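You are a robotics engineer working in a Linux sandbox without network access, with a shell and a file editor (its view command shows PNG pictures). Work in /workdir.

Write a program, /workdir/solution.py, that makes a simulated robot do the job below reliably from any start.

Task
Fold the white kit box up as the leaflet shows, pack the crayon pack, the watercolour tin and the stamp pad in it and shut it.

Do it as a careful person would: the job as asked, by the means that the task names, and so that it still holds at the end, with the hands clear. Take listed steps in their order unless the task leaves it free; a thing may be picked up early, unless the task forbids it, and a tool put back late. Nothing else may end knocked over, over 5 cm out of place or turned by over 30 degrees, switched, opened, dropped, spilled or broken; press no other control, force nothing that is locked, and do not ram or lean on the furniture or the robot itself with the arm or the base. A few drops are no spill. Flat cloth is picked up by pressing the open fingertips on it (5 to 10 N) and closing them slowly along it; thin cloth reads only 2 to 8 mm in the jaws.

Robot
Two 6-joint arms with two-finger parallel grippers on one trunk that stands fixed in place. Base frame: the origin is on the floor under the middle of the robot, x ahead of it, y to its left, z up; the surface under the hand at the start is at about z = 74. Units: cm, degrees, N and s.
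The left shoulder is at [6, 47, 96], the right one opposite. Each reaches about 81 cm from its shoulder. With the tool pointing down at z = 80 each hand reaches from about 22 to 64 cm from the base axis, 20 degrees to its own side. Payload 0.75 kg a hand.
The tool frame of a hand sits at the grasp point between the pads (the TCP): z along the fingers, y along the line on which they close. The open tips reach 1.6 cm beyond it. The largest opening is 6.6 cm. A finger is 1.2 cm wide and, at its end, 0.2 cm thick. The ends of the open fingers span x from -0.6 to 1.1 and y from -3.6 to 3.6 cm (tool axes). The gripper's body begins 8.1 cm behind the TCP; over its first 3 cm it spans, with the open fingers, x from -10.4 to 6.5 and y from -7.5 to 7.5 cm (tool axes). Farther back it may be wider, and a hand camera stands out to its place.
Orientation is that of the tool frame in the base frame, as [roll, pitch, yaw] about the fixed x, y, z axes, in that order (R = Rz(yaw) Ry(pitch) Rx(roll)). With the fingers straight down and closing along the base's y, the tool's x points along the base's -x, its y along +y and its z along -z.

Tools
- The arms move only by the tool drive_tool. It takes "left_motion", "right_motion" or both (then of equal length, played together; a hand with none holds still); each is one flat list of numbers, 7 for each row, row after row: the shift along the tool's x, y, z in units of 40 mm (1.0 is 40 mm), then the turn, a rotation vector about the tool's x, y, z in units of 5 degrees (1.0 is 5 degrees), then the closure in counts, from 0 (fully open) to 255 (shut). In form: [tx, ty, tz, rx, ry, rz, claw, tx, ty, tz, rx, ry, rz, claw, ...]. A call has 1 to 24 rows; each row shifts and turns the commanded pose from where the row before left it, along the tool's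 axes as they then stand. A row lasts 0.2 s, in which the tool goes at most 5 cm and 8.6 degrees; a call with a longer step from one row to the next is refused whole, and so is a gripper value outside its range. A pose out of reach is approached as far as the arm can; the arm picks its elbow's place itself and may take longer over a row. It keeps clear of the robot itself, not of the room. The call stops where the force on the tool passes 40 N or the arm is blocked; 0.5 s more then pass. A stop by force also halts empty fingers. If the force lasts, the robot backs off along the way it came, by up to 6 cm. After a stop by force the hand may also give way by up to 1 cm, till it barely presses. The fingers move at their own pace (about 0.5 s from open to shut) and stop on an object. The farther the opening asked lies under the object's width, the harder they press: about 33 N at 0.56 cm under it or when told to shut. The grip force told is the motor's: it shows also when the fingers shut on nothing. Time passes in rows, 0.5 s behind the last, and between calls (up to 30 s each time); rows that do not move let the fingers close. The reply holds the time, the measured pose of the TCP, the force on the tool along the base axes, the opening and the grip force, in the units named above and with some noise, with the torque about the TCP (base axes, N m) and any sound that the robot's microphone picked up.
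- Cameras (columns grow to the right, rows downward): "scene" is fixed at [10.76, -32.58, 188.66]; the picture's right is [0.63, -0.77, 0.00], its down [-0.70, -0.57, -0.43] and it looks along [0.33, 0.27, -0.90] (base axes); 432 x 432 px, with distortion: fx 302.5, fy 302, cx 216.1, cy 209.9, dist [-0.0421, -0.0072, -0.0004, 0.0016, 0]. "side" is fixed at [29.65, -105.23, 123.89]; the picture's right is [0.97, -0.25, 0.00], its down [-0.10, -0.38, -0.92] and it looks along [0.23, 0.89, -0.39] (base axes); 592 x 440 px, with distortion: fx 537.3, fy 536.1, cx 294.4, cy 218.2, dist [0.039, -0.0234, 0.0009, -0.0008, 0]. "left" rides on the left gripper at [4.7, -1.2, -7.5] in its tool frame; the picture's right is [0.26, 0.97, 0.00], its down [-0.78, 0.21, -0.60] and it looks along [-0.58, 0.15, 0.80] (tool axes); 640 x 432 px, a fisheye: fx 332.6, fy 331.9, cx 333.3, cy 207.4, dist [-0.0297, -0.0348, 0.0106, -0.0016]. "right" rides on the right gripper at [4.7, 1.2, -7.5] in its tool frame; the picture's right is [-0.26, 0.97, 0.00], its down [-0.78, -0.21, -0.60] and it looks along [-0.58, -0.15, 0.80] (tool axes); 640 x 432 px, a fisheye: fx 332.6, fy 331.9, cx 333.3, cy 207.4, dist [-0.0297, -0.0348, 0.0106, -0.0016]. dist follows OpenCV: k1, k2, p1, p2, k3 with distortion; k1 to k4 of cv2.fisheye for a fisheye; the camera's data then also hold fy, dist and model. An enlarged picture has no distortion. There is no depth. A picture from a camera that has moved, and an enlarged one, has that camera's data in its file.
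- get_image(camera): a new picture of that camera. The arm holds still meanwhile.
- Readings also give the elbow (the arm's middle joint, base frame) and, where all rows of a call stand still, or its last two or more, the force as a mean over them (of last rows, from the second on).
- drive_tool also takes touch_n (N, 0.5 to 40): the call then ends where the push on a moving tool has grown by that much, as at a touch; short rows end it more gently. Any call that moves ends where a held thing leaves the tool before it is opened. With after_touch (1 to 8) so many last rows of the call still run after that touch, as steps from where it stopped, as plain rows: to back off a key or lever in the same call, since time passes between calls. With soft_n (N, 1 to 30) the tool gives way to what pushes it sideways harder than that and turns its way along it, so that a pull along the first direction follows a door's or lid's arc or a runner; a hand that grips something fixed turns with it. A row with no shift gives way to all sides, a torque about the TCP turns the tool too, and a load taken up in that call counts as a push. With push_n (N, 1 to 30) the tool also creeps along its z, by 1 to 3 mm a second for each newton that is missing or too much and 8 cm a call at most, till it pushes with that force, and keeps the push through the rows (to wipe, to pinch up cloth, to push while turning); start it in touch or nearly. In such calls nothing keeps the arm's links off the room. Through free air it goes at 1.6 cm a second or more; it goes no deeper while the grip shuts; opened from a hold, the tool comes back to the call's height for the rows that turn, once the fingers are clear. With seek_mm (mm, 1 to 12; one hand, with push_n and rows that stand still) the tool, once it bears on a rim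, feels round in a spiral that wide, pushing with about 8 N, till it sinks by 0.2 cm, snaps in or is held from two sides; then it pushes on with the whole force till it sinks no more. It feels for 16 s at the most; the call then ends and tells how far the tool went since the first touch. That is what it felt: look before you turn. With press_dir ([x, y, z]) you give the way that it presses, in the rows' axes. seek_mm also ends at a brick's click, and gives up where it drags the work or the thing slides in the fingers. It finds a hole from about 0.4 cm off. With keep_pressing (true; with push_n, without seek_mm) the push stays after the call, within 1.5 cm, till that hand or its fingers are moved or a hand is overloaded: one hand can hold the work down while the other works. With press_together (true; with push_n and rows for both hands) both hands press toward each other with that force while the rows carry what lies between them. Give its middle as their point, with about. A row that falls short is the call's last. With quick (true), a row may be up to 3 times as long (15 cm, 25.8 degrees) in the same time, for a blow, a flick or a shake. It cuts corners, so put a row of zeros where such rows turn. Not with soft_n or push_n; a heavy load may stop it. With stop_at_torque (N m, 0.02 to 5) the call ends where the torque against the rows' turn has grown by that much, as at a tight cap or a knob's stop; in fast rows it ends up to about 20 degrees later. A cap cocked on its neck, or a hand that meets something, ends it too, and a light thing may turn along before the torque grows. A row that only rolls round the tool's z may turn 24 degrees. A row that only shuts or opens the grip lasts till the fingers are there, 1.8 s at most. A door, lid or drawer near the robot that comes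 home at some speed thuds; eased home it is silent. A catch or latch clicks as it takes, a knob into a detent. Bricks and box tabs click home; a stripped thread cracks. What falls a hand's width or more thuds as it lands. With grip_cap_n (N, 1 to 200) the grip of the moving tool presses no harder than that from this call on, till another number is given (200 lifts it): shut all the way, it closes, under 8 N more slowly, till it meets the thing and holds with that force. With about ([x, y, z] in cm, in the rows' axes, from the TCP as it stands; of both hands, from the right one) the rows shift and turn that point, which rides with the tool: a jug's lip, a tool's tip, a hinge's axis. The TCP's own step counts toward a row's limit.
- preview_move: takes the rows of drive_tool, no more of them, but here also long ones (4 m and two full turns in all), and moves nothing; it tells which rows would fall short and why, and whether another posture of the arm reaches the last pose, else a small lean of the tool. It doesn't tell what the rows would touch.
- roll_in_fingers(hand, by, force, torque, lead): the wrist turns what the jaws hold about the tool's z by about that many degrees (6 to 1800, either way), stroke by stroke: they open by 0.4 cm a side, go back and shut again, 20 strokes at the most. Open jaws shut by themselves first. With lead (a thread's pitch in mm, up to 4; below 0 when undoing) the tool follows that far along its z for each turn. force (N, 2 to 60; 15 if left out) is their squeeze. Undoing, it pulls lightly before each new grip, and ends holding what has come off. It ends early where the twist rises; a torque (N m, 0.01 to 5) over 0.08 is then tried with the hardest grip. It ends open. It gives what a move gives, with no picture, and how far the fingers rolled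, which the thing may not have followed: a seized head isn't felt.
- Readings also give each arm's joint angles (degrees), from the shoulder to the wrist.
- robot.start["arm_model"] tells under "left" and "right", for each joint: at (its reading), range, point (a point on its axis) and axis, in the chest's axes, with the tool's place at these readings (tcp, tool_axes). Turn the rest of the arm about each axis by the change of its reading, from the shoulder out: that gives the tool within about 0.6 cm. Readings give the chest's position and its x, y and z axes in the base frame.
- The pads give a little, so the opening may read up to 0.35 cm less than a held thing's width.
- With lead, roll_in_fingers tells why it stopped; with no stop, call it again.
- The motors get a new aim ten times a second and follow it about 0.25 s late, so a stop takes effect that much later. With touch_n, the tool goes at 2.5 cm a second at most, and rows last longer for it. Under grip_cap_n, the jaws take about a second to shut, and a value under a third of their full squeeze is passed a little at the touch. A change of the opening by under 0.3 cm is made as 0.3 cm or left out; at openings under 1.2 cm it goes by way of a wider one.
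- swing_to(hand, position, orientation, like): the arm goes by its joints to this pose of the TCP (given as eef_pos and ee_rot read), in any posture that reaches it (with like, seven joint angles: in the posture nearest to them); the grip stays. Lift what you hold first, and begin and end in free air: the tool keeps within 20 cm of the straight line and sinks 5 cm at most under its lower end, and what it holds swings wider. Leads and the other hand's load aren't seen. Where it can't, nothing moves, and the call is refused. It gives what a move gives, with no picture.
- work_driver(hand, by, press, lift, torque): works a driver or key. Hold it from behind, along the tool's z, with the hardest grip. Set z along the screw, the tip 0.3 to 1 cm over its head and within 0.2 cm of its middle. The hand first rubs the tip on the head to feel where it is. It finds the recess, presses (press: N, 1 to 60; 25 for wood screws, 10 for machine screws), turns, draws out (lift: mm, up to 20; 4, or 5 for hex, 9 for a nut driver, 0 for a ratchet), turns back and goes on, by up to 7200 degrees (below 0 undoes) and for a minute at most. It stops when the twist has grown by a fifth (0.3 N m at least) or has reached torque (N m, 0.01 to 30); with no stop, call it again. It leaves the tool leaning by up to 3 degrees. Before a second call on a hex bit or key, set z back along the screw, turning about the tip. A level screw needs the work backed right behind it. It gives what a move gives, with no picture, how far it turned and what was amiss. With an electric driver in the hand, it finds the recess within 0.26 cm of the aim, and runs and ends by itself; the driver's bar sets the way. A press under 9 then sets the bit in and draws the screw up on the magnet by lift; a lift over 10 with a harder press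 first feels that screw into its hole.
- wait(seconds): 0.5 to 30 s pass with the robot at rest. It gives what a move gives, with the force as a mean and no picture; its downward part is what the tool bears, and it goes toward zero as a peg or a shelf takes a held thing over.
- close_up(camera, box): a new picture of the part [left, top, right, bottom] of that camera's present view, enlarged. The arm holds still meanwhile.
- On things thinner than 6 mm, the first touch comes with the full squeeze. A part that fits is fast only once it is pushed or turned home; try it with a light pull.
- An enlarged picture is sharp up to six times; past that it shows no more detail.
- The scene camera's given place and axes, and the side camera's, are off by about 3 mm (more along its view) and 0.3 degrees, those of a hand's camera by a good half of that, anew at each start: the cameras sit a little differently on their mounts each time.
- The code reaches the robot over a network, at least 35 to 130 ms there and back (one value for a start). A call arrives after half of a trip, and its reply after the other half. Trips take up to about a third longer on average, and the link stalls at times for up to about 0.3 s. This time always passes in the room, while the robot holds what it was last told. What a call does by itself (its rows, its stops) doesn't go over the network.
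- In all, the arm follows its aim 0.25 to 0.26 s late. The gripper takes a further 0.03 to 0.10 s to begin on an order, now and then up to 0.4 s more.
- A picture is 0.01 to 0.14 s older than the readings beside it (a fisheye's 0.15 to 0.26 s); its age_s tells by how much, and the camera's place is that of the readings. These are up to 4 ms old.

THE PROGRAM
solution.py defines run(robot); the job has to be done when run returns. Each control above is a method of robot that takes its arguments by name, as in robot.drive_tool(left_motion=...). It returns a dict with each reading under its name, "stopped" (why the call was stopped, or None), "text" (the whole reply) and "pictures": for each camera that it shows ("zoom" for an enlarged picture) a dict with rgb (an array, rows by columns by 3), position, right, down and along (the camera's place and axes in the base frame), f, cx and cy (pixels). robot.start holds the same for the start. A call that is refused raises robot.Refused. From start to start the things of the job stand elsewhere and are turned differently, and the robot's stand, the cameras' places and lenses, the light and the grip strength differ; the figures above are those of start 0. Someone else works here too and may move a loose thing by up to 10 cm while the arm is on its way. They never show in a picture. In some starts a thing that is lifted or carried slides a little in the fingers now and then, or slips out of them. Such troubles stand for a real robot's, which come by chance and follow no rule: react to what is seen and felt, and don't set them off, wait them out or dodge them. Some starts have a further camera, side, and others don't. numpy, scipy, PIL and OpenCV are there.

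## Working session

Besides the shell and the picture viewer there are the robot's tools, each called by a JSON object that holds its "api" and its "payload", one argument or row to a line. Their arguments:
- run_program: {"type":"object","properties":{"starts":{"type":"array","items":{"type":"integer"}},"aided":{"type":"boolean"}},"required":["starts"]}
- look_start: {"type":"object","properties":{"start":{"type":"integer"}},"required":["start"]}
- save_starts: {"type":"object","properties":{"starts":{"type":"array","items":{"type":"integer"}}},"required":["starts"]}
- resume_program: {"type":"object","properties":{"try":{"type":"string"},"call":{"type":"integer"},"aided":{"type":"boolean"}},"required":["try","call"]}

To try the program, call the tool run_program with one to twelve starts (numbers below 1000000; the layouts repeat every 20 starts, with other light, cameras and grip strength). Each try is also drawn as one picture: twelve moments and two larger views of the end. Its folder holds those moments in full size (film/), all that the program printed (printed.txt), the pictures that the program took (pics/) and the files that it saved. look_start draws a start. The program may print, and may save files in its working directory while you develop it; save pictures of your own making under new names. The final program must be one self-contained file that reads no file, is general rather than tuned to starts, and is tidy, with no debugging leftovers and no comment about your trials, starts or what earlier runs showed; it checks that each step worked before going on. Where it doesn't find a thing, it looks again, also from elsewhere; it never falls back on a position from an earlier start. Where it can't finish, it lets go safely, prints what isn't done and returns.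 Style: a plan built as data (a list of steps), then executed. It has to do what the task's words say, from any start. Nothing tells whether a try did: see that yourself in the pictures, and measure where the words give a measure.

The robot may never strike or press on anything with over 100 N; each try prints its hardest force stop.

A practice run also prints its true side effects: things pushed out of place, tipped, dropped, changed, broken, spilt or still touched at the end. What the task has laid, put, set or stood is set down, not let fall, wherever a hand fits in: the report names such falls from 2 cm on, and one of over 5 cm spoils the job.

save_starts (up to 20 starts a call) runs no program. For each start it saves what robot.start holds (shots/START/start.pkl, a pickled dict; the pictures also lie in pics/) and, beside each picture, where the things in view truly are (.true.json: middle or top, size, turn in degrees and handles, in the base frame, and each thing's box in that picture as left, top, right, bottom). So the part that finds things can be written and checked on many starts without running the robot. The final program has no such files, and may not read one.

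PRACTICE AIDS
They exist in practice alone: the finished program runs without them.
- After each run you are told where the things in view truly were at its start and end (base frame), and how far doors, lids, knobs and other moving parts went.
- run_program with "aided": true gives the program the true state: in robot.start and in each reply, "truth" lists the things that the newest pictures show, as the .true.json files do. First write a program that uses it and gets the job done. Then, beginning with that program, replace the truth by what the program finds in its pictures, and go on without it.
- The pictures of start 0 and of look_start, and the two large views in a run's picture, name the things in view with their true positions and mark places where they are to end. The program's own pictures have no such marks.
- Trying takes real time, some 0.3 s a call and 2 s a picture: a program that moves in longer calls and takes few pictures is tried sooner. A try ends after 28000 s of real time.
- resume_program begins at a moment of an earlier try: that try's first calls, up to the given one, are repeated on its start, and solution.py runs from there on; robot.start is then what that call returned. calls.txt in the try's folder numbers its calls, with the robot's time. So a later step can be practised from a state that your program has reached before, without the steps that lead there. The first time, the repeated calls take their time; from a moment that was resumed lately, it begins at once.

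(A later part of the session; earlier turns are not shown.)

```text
truly, at the end (base frame, cm): white kit box middle [33.7, -2.2, 74.1], turned -172.0 degrees; crayon pack middle [35.7, 37.0, 75.4], turned -110.0 degrees; white kit box inside top [33.7, -2.3, 74.3], turned -172.0 degrees; watercolour tin middle [44.1, 33.4, 75.4], turned -115.0 degrees; stamp pad middle [52.6, 29.7, 75.5], turned -109.0 degrees; white kit box lid flap middle [38.1, -31.7, 81.1], turned to 0.1 degrees (shut 90.0, open 0.0); white kit box right lid wing middle [25.9, -24.3, 78.3], turned to 0.7 degrees (shut 90.0, open 0.0); white kit box inner wall middle [32.2, 8.1, 80.9], turned to 72.0 degrees (shut 90.0, open 0.0); white kit box wall top middle [32.0, 9.5, 78.5], turned to 4.0 degrees (shut 90.0, open 0.0); goods board middle [44.1, 33.4, 74.3], turned -113.0 degrees; white kit box lid middle [36.7, -22.4, 78.2], turned to -2.0 degrees (shut 90.0, open 0.0); white kit box front wall middle [32.3, 7.6, 76.2], turned to 50.2 degrees (shut 90.0, open 0.0); white kit box left front ear middle [39.4, 6.8, 77.3], turned to 86.8 degrees (shut 90.0, open 0.0); white kit box right front ear middle [25.6, 4.7, 77.3], turned to 87.0 degrees (shut 90.0, open 0.0); white kit box left lid wing middle [47.6, -21.1, 78.3], turned to 0.9 degrees (shut 90.0, open 0.0); white kit box right back ear middle [27.9, -10.9, 77.3], turned to 91.2 degrees (shut 90.0, open 0.0)
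truly, parts that move: white kit box right side turns from 90 (shut) to 0 (open) degrees: 0 at the start, 0 to 134.7 on the way, 79.6 at the end; white kit box right back ear turns from 90 (shut) to 0 (open) degrees: 0 at the start, -0.7 to 157.4 on the way, 91.2 at the end; white kit box inner wall turns from 90 (shut) to 0 (open) degrees: -0 at the start, -0 to 124.1 on the way, 72 at the end; white kit box right front ear turns from 90 (shut) to 0 (open) degrees: -0 at the start, -0.7 to 146.9 on the way, 87 at the end; white kit box wall top turns from 90 (shut) to 0 (open) degrees: -0 at the start, -1.1 to 15 on the way, 4 at the end; white kit box back wall turns from 90 (shut) to 0 (open) degrees: -0 at the start, -1.2 to 84.1 on the way, 24.4 at the end; white kit box front wall turns from 90 (shut) to 0 (open) degrees: -0 at the start, -2.3 to 89.1 on the way, 50.2 at the end; white kit box right lid wing turns from 90 (shut) to 0 (open) degrees: 0 at the start, 0 to 1.4 on the way, 0.7 at the end

start 17: the program ran to its end; ended at 822 s after 621 calls; force stops 0; side effects: none; picture: runs/087_start17/film.png
truly, at the start (base frame, cm): white kit box middle [42.6, -4.6, 74.1], turned -177.0 degrees; crayon pack middle [35.1, 31.1, 75.4], turned -72.0 degrees; white kit box inside top [42.6, -4.8, 74.3], turned -177.0 degrees; watercolour tin middle [44.0, 33.5, 75.4], turned -77.0 degrees; stamp pad middle [52.8, 35.9, 75.5], turned -71.0 degrees; white kit box right side middle [30.6, -5.2, 74.1], turned to 0.0 degrees (shut 90.0, open 0.0); white kit box right front ear middle [30.1, 5.5, 74.1], turned to -0.0 degrees (shut 90.0, open 0.0); white kit box right back ear middle [31.1, -15.9, 74.1], turned to 0.0 degrees (shut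 90.0, open 0.0); white kit box front wall middle [42.1, 6.2, 74.1], turned to -0.0 degrees (shut 90.0, open 0.0); white kit box wall top middle [42.0, 9.2, 74.1], turned to -0.0 degrees (shut 90.0, open 0.0); white kit box back wall middle [43.1, -15.4, 74.1], turned to -0.0 degrees (shut 90.0, open 0.0); white kit box inner wall middle [41.8, 12.1, 74.1], turned to -0.0 degrees (shut 90.0, open 0.0); goods board middle [44.0, 33.5, 74.3], turned -75.0 degrees; white kit box right lid wing middle [32.7, -26.6, 74.1], turned to 0.0 degrees (shut 90.0, open 0.0); white kit box left side middle [54.7, -4.1, 74.1], turned to 0.0 degrees (shut 90.0, open 0.0); white kit box lid middle [43.6, -25.7, 74.1], turned to 0.0 degrees (shut 90.0, open 0.0)
truly, at the end (base frame, cm): white kit box middle [34.0, -3.2, 74.1], turned -172.0 degrees; crayon pack middle [35.1, 31.1, 75.4], turned -72.0 degrees; white kit box inside top [34.0, -3.4, 74.3], turned -172.0 degrees; watercolour tin middle [44.0, 33.5, 75.4], turned -77.0 degrees; stamp pad middle [52.8, 35.9, 75.5], turned -71.0 degrees; white kit box lid flap middle [38.0, -33.3, 79.4], turned to 0.2 degrees (shut 90.0, open 0.0); white kit box right lid wing middle [25.9, -25.5, 77.3], turned to 0.8 degrees (shut 90.0, open 0.0); goods board middle [44.0, 33.5, 74.3], turned -75.0 degrees; white kit box inner wall middle [32.6, 6.9, 80.9], turned to 72.2 degrees (shut 90.0, open 0.0); white kit box wall top middle [32.5, 8.3, 78.6], turned to 4.3 degrees (shut 90.0, open 0.0); white kit box lid middle [36.7, -23.8, 77.2], turned to -2.7 degrees (shut 90.0, open 0.0); white kit box front wall middle [32.7, 6.5, 76.2], turned to 51.9 degrees (shut 90.0, open 0.0); white kit box left front ear middle [39.8, 5.6, 77.2],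 turned to 88.0 degrees (shut 90.0, open 0.0); white kit box right front ear middle [26.0, 3.9, 77.3], turned to 84.7 degrees (shut 90.0, open 0.0); white kit box left lid wing middle [47.7, -22.6, 77.3], turned to 0.5 degrees (shut 90.0, open 0.0); white kit box right back ear middle [28.1, -11.8, 77.3], turned to 91.6 degrees (shut 90.0, open 0.0)
truly, parts that move: white kit box right side turns from 90 (shut) to 0 (open) degrees: 0 at the start, 0 to 135.9 on the way, 80.4 at the end; white kit box right front ear turns from 90 (shut) to 0 (open) degrees: -0 at the start, -2 to 143.3 on the way, 84.7 at the end; white kit box right back ear turns from 90 (shut) to 0 (open) degrees: 0 at the start, -2 to 157.3 on the way, 91.6 at the end; white kit box front wall turns from 90 (shut) to 0 (open) degrees: -0 at the start, -1.2 to 91.4 on the way, 51.9 at the end; white kit box wall top turns from 90 (shut) to 0 (open) degrees: -0 at the start, -0.8 to 15.3 on the way, 4.3 at the end; white kit box back wall turns from 90 (shut) to 0 (open) degrees: -0 at the start, -1.6 to 83.5 on the way, 19.5 at the end; white kit box inner wall turns from 90 (shut) to 0 (open) degrees: -0 at the start, -0 to 123.7 on the way, 72.2 at the end; white kit box right lid wing turns from 90 (shut) to 0 (open) degrees: 0 at the start, 0 to 1.3 on the way, 0.8 at the end

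start 18: the program ran to its end; ended at 807 s after 634 calls; force stops 0; side effects: none; picture: runs/087_start18/film.png
truly, at the start (base frame, cm): white kit box middle [40.2, 1.8, 74.1], turned -173.0 degrees; crayon pack middle [35.3, 32.7, 75.4], turned -89.0 degrees; white kit box inside top [40.2, 1.6, 74.3], turned -173.0 degrees; watercolour tin middle [44.5, 32.4, 75.4], turned -94.0 degrees; stamp pad middle [53.7, 32.0, 75.5], turned -88.0 degrees; white kit box right side middle [28.2, 0.4, 74.1], turned to 0.0 degrees (shut 90.0, open 0.0); white kit box right back ear middle [29.5, -10.3, 74.1], turned to 0.0 degrees (shut 90.0, open 0.0); white kit box right front ear middle [27.0, 11.1, 74.1], turned to -0.0 degrees (shut 90.0, open 0.0); white kit box back wall middle [41.5, -8.9, 74.1], turned to -0.0 degrees (shut 90.0, open 0.0); white kit box front wall middle [39.0, 12.6, 74.1], turned to -0.0 degrees (shut 90.0, open 0.0); white kit box right lid wing middle [31.8, -20.8, 74.1], turned to 0.0 degrees (shut 90.0, open 0.0); white kit box wall top middle [38.6, 15.5, 74.1], turned to -0.0 degrees (shut 90.0, open 0.0); white kit box inner wall middle [38.3, 18.5, 74.1], turned to -0.0 degrees (shut 90.0, open 0.0); white kit box lid middle [42.7, -19.2, 74.1], turned to -0.0 degrees (shut 90.0, open 0.0); white kit box left side middle [52.2, 3.2, 74.1], turned to 0.0 degrees (shut 90.0, open 0.0); white kit box left back ear middle [53.4, -7.5, 74.1], turned to 0.0 degrees (shut 90.0, open 0.0)
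truly, at the end (base frame, cm): white kit box middle [37.8, -0.4, 74.1], turned -165.0 degrees; crayon pack middle [35.3, 32.7, 75.4], turned -89.0 degrees; white kit box inside top [37.8, -0.6, 74.3], turned -165.0 degrees; watercolour tin middle [44.5, 32.4, 75.4], turned -94.0 degrees; stamp pad middle [53.7, 32.0, 75.5], turned -88.0 degrees; white kit box inner wall middle [35.2, 9.7, 80.9], turned to 71.8 degrees (shut 90.0, open 0.0); white kit box wall top middle [34.8, 11.0, 78.5], turned to 4.1 degrees (shut 90.0, open 0.0); white kit box right lid wing middle [32.3, -23.1, 78.9], turned to 0.9 degrees (shut 90.0, open 0.0); white kit box lid flap middle [45.2, -28.9, 82.3], turned to 0.5 degrees (shut 90.0, open 0.0); goods board middle [44.5, 32.4, 74.3], turned -92.0 degrees; white kit box front wall middle [35.3, 9.2, 76.2], turned to 49.9 degrees (shut 90.0, open 0.0); white kit box left front ear middle [42.5, 9.0, 77.2], turned to 87.2 degrees (shut 90.0, open 0.0); white kit box right front ear middle [29.1, 5.6, 77.2], turned to 86.6 degrees (shut 90.0, open 0.0); white kit box lid middle [42.9, -20.0, 78.8], turned to -0.7 degrees (shut 90.0, open 0.0); white kit box right back ear middle [33.0, -9.6, 77.2], turned to 91.6 degrees (shut 90.0, open 0.0); white kit box left side middle [47.3, 2.1, 76.8], turned to 81.1 degrees (shut 90.0, open 0.0)
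truly, parts that move: white kit box right side turns from 90 (shut) to 0 (open) degrees: 0 at the start, -0.9 to 136.4 on the way, 80.8 at the end; white kit box right back ear turns from 90 (shut) to 0 (open) degrees: 0 at the start, -2.7 to 157.3 on the way, 91.6 at the end; white kit box right front ear turns from 90 (shut) to 0 (open) degrees: -0 at the start, -2.6 to 146.5 on the way, 86.6 at the end; white kit box back wall turns from 90 (shut) to 0 (open) degrees: -0 at the start, -1.3 to 84.5 on the way, 21.3 at the end; white kit box front wall turns from 90 (shut) to 0 (open) degrees: -0 at the start, -1.1 to 88.5 on the way, 49.9 at the end; white kit box right lid wing turns from 90 (shut) to 0 (open) degrees: 0 at the start, 0 to 1.4 on the way, 0.9 at the end; white kit box wall top turns from 90 (shut) to 0 (open) degrees: -0 at the start, -1.2 to 15.1 on the way, 4.1 at the end; white kit box inner wall turns from 90 (shut) to 0 (open) degrees: -0 at the start, -0 to 122.6 on the way, 71.8 at the end

start 19: the program ran to its end; ended at 858 s after 665 calls; force stops 0; side effects: none; picture: runs/087_start19/film.png
truly, at the start (base frame, cm): white kit box middle [49.6, -1.4, 74.1], turned 175.0 degrees; crayon pack middle [34.5, 33.2, 75.4], turned -91.0 degrees; white kit box inside top [49.6, -1.6, 74.3], turned 175.0 degrees; watercolour tin middle [43.7, 32.5, 75.4], turned -96.0 degrees; stamp pad middle [52.9, 31.7, 75.5], turned -90.0 degrees; white kit box right side middle [37.6, -0.3, 74.1], turned to -0.0 degrees (shut 90.0, open 0.0); white kit box right back ear middle [36.6, -11.0, 74.1], turned to 0.0 degrees (shut 90.0, open 0.0); white kit box right front ear middle [38.6, 10.4, 74.1], turned to -0.0 degrees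 (shut 90.0, open 0.0); goods board middle [43.7, 32.5, 74.3], turned -94.0 degrees; white kit box right lid wing middle [36.6, -21.7, 74.1], turned to 0.0 degrees (shut 90.0, open 0.0); white kit box back wall middle [48.6, -12.2, 74.1], turned to 0.0 degrees (shut 90.0, open 0.0); white kit box front wall middle [50.6, 9.4, 74.1], turned to -0.0 degrees (shut 90.0, open 0.0); white kit box lid middle [47.6, -22.4, 74.1], turned to -0.0 degrees (shut 90.0, open 0.0); white kit box wall top middle [50.9, 12.3, 74.1], turned to -0.0 degrees (shut 90.0, open 0.0); white kit box inner wall middle [51.2, 15.3, 74.1], turned to -0.0 degrees (shut 90.0, open 0.0); white kit box left side middle [61.6, -2.6, 74.1], turned to -0.0 degrees (shut 90.0, open 0.0)
truly, at the end (base frame, cm): white kit box middle [38.0, -2.1, 74.1], turned -170.0 degrees; crayon pack middle [34.5, 33.2, 75.4], turned -91.0 degrees; white kit box inside top [38.0, -2.3, 74.3], turned -170.0 degrees; watercolour tin middle [43.7, 32.5, 75.4], turned -96.0 degrees; stamp pad middle [52.9, 31.7, 75.5], turned -90.0 degrees; white kit box right lid wing middle [30.8, -24.7, 77.5], turned to 1.1 degrees (shut 90.0, open 0.0); white kit box lid flap middle [43.2, -31.9, 79.8], turned to 0.3 degrees (shut 90.0, open 0.0); white kit box inner wall middle [36.2, 8.2, 81.0], turned to 67.4 degrees (shut 90.0, open 0.0); goods board middle [43.7, 32.5, 74.3], turned -94.0 degrees; white kit box wall top middle [36.0, 9.4, 78.6], turned to 4.4 degrees (shut 90.0, open 0.0); white kit box lid middle [41.5, -22.5, 77.4], turned to -2.3 degrees (shut 90.0, open 0.0); white kit box front wall middle [36.3, 7.6, 76.2], turned to 51.1 degrees (shut 90.0, open 0.0); white kit box right front ear middle [29.7, 4.6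, 77.3], turned to 86.1 degrees (shut 90.0, open 0.0); white kit box left front ear middle [43.4, 7.0, 77.2], turned to 86.1 degrees (shut 90.0, open 0.0); white kit box right back ear middle [32.4, -10.9, 77.3], turned to 91.8 degrees (shut 90.0, open 0.0); white kit box back wall middle [39.8, -12.6, 74.9], turned to 16.0 degrees (shut 90.0, open 0.0)
truly, parts that move: white kit box right side turns from 90 (shut) to 0 (open) degrees: -0 at the start, -0 to 135 on the way, 80 at the end; white kit box right back ear turns from 90 (shut) to 0 (open) degrees: 0 at the start, -1 to 157.4 on the way, 91.8 at the end; white kit box right front ear turns from 90 (shut) to 0 (open) degrees: -0 at the start, -0.9 to 148 on the way, 86.1 at the end; white kit box right lid wing turns from 90 (shut) to 0 (open) degrees: 0 at the start, 0 to 1.3 on the way, 1.1 at the end; white kit box back wall turns from 90 (shut) to 0 (open) degrees: 0 at the start, -1.2 to 83.8 on the way, 16 at the end; white kit box front wall turns from 90 (shut) to 0 (open) degrees: -0 at the start, -3 to 89.4 on the way, 51.1 at the end; white kit box lid turns from 90 (shut) to 0 (open) degrees: -0 at the start, -3 to 4.2 on the way, -2.3 at the end; white kit box wall top turns from 90 (shut) to 0 (open) degrees: -0 at the start, -1 to 14.8 on the way, 4.4 at the end
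```

```bash
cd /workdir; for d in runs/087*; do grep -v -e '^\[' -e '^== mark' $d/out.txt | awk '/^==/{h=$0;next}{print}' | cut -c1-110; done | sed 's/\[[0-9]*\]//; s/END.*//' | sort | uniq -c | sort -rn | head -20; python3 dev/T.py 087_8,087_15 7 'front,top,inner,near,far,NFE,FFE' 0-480
```

```text
     29 roll the inner wall over: the jaws do not get down over the inner wall
     19 roll the inner wall over: the inner wall does not go down
     12 NOT DONE roll the inner wall over
     12 
      7    TXT stopped in row 3 (right hand): the held thing left the tool; the commanded pose is now the measure
      6    TXT right hand out of reach, approached as far as the arm can: row 1 (row 1: the arm would meet the ro
      6    TXT left hand out of reach, approached as far as the arm can: row 1 (row 1: the arm would meet the rob
      5    TXT stopped in row 1 (right hand): the held thing left the tool; the commanded pose is now the measure
      3    TXT right hand out of reach, approached as far as the arm can: row 3 (row 3: the arm would meet the ro
      3    TXT left hand out of reach, approached as far as the arm can: row 5 (row 5: the arm would meet the rob
      2 crease the inner wall as a handle: a pose is out of reach
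      2    TXT right hand out of reach, approached as far as the arm can: row 5 (row 5: the arm would meet the ro
      1 letting go: stopped in row 1 (right hand): the arm was blocked; the commanded pose is now the measured one
      1 crease the inner wall as a handle: the left hand does not hold the inner panel
      1    TXT stopped in row 1 (right hand): the arm was blocked; the commanded pose is now the measured one
      1    TXT right hand out of reach, approached as far as the arm can: row 4 (row 4: the arm would meet the ro
      1    TXT right hand out of reach, approached as far as the arm can: row 2 (row 2: the arm would meet the ro
      1    TXT left hand out of reach, approached as far as the arm can: row 5 (row 5: the arm would meet the robo
## 087_8 front top inner near far NFE FFE
287 appr 40 4 46 74 80 87 87 | R-0.5 -0.5 0.0
292 push 80 9 80 74 80 92 87 | L5.7 5.8 7.1 R-0.5 -0.5 0.0
298 push 79 9 86 76 80 92 87 | L5.7 5.7 6.7 R-0.5 -0.5 0.0
304 push 87 10 90 82 80 105(84) 89 | L5.4 5.6 6.2 R-0.5 -0.5 0.0
310 push 86 10 94 84 80 104(84) 89 | L5.3 5.9 6.2 R-0.5 -0.5 0.0
316 push 86 11 96 85 81 103(84) 89 | L5.3 6.3 6.2 R-0.5 -0.5 0.0
322 push 84 11 98 84 82 95(84) 88 | L5.3 6.8 6.2 R-0.5 -0.5 0.0
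328 push 80 11 98 83 83 88(78) 88 | L5.2 7.2 6.3 R-0.5 -0.5 -0.0
334 push 80 11 98 83 83 88(76) 88 | L5.3 7.2 6.2 R-0.5 -0.5 -0.0
340 push 78 11 98 83 83 88(76) 88 | L5.2 7.3 6.3 R-0.5 -0.5 0.0
358 <lam 49 4 55 79 80 87 87 |
363 appr 49 4 55 80 80 87 87 |
370 take 49 4 55 80 80 87 87 | L-10.3 -0.0 3.0 w0.2
380 brin 49 4 55 79 80 87 87 |
385 appr 49 4 55 80 80 87 87 |
393 appr 49 4 55 80 80 87 87 | R-0.4 -0.5 0.0
398 push 77 8 87 80 80 87 87 | L5.7 5.5 6.9 R-0.4 -0.5 0.0
404 push 82 9 95 82 82 94(83) 93 | L5.3 5.7 6.3 R-0.4 -0.5 0.0
410 push 81 10 107 86 86 89(78) 88 | L5.3 5.7 5.7 R-0.4 -0.5 0.0
416 push 84 11 117(106) 89(81) 89 89(80) 89 | L5.2 5.7 5.2 R-0.4 -0.5 0.0
422 push 84 11 117(107) 89(82) 89 89(80) 89 | L5.2 5.7 5.2 R-0.4 -0.5 0.0
428 push 83 11 117 89(81) 89 89(82) 89 | L5.2 5.7 5.3 R-0.4 -0.5 0.0
434 push 82 10 117 90(81) 90 89(80) 89 | L5.0 6.1 5.4 R-0.4 -0.6 0.0
440 push 82 10 117 90(81) 90 89(79) 89 | L5.0 6.2 5.5 R-0.4 -0.5 0.0
446 push 81 10 116 90(81) 90 89(79) 89 | L4.9 6.2 5.6 R-0.4 -0.5 0.0
464 <lam 49 4 70 80 80 86 86 |
469 appr 49 4 70 80 81 86 86(93) |
477 appr 49 4 70 80 81 86 86 | R-0.6 -0.6 0.0
## 087_15 front top inner near far NFE FFE
289 appr 41 3 47 76 79 86 87 | R-0.3 -0.8 0.0
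294 push 81 8 80 76 79 87 87 | L5.5 5.4 7.0 R-0.3 -0.8 0.0
300 push 80 9 89 78 79 87 87 | L5.5 5.3 6.7 R-0.3 -0.8 0.0
306 push 88 9 93 82 82 98(86) 98(87) | L5.2 5.2 6.0 R-0.3 -0.8 0.0
312 push 81 10 100 83 83 88 88 | L5.4 5.9 6.0 R-0.3 -0.8 0.0
318 push 82 10 106 85(78) 85 88 88 | L5.1 5.9 5.7 R-0.3 -0.8 0.0
324 push 84 10 113 87(78) 87 89 89 | L5.1 6.0 5.5 R-0.3 -0.8 0.0
330 push 84 10 117 88(78) 88 89 89 | L5.0 6.0 5.5 R-0.3 -0.8 0.0
336 push 84 10 117 88(78) 88 89 89 | L5.0 6.1 5.5 R-0.3 -0.8 0.0
342 push 83 10 116 89(78) 89 89 89 | L4.9 6.5 5.7 R-0.3 -0.8 0.0
360 <lam 49 4 70 79 80 86 86 |
365 appr 49 4 70 80 81 86 86 |
373 appr 49 4 69 80 81 86 86 | R-0.2 -0.7 0.0
378 push 74 7 95 80 81 86 86 | L5.6 5.1 6.8 R-0.2 -0.7 0.1
384 push 85 7 100 84 82 100(83) 92 | L5.3 5.0 6.0 R-0.2 -0.7 0.0
390 push 86 10 117 87(78) 87 89 89 | L5.3 5.5 5.2 R-0.2 -0.7 0.0
396 push 86 10 117 87(78) 87 89 89 | L5.2 5.5 5.2 R-0.2 -0.7 0.0
402 push 85 10 116 88(78) 88 89 89 | L5.2 5.6 5.3 R-0.2 -0.7 0.0
408 push 84 10 117(110) 88(78) 88 89 89 | L5.1 6.0 5.4 R-0.3 -0.7 0.0
414 push 84 10 117 88(78) 88 89 89 | L5.0 6.1 5.6 R-0.3 -0.7 0.0
420 push 83 10 116 89(78) 89 89 89 | L5.0 6.4 5.8 R-0.3 -0.7 0.0
426 push 82 10 116 89(78) 89 89 89 | L5.0 6.6 5.8 R-0.3 -0.7 0.0
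444 <lam 49 4 70 80 80 86 86 |
449 appr 49 4 70 80 81 86 86 |
457 appr 49 4 70 80 81 86 86 | R-0.4 -1.0 0.1
462 push 73 7 95 80 81 86 86 | L5.6 5.3 6.8 R-0.4 -0.9 0.1
468 push 88 7 100 86 81 105(87) 89 | L5.0 4.9 5.9 R-0.4 -0.9 0.1
474 push 89 10 113 83 83 90 90 | L5.3 5.4 5.3 R-0.4 -0.9 0.1
480 push 89 10 113 84 84 89 89 | L5.2 5.7 5.5 R-0.4 -0.9 0.1
```

```bash
cd /workdir; wc -l src/*; cat build.sh
```

```text
  222 src/a_geometry.py
  179 src/b_box.py
  410 src/c_vision.py
  281 src/d_arms.py
  746 src/e_steps.py
  122 src/f_plan.py
 1960 total
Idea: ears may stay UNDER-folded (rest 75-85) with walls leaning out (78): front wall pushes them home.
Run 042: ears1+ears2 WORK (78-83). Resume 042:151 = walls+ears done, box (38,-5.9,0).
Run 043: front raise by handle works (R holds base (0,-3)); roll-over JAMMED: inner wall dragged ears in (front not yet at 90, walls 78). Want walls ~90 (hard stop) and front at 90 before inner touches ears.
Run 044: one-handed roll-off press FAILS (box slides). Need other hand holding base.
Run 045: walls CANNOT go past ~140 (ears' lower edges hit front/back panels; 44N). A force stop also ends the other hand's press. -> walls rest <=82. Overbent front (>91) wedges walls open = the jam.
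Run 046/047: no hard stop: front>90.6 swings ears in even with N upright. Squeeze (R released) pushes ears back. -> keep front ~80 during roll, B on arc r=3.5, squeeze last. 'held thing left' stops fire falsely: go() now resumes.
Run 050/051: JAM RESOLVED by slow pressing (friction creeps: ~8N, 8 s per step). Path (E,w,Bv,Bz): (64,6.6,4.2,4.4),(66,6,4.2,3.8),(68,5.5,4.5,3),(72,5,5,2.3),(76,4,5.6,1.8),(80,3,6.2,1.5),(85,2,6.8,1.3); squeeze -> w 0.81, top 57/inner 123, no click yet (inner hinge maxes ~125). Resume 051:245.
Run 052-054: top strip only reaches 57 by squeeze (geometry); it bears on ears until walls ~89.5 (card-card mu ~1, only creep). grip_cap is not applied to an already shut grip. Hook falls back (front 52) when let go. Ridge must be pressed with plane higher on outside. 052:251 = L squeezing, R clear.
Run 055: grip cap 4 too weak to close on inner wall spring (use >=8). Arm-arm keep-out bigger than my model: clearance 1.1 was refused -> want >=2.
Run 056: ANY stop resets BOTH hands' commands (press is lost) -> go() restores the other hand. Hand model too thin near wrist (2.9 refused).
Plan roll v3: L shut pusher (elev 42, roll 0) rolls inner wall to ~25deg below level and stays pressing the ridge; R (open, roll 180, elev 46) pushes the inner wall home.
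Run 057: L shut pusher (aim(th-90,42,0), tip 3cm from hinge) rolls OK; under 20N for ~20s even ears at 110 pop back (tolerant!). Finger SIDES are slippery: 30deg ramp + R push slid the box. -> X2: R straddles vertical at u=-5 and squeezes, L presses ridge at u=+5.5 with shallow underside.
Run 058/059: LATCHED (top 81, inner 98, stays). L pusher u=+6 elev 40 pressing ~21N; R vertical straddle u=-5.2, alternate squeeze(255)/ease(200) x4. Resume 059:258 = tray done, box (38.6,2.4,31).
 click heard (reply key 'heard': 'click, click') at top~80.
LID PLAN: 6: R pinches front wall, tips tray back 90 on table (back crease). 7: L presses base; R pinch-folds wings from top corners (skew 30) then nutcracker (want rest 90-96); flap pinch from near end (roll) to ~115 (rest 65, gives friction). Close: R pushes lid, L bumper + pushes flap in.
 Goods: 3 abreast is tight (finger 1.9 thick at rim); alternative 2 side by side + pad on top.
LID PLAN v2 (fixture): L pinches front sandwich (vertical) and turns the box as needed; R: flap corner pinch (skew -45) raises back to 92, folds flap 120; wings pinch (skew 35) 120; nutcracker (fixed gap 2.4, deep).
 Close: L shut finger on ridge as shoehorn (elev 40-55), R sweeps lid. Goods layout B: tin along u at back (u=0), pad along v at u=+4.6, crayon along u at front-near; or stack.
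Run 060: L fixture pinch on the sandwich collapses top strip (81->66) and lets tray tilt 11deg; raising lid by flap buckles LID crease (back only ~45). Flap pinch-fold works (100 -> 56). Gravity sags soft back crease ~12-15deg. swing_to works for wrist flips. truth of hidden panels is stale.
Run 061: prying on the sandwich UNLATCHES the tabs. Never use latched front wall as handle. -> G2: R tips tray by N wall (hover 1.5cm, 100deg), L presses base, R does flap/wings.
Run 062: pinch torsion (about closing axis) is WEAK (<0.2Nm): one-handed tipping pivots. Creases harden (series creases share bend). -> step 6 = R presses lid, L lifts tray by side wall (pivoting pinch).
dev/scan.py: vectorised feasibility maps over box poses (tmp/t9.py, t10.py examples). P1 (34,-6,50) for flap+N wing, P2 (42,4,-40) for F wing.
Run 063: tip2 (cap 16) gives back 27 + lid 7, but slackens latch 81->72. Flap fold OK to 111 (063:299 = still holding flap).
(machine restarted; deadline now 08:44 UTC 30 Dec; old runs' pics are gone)
Run 064: Nw pinch-fold 117 -> 66; nutcracker 152 -> rest only 69 (!).
Run 065: after restart the open-loop replay DIVERGED (no latch); old resume points useless. Replay of 350 calls took 15 min real.
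#!/bin/bash
# ./build.sh                 final program
# ./build.sh MODE [pics=1] [last=N] [resume=RUN:MARK] [extra=FILE]   with the development hook (MODE truth|vision)
cd /workdir; cat src/a_geometry.py src/b_box.py src/c_vision.py src/d_arms.py src/e_steps.py src/f_plan.py > solution.py
[ -z "$1" ] && exit
mode=$1; shift; pics=0; last=99; resume=; extra=
for a in "$@"; do eval "$a"; done
cat dev/hook.py >> solution.py
echo "MODE, PICTURES, LAST, RESUME = '$mode', $pics, $last, None" >> solution.py
if [ -n "$resume" ]; then r=$(ls -d /workdir/runs/${resume%%:*}* | head -1); k=${resume##*:}; [[ $k =~ ^[0-9]+$ ]] || k="'$k'"
  echo "RESUME = ('$r', $k)" >> solution.py; python3 -c "import pickle;print('$(basename $r)', 'call', pickle.load(open('$r/marks.pkl','rb'))[$k]['n'])"; fi
[ -n "$extra" ] && cat $extra >> solution.py
true
```

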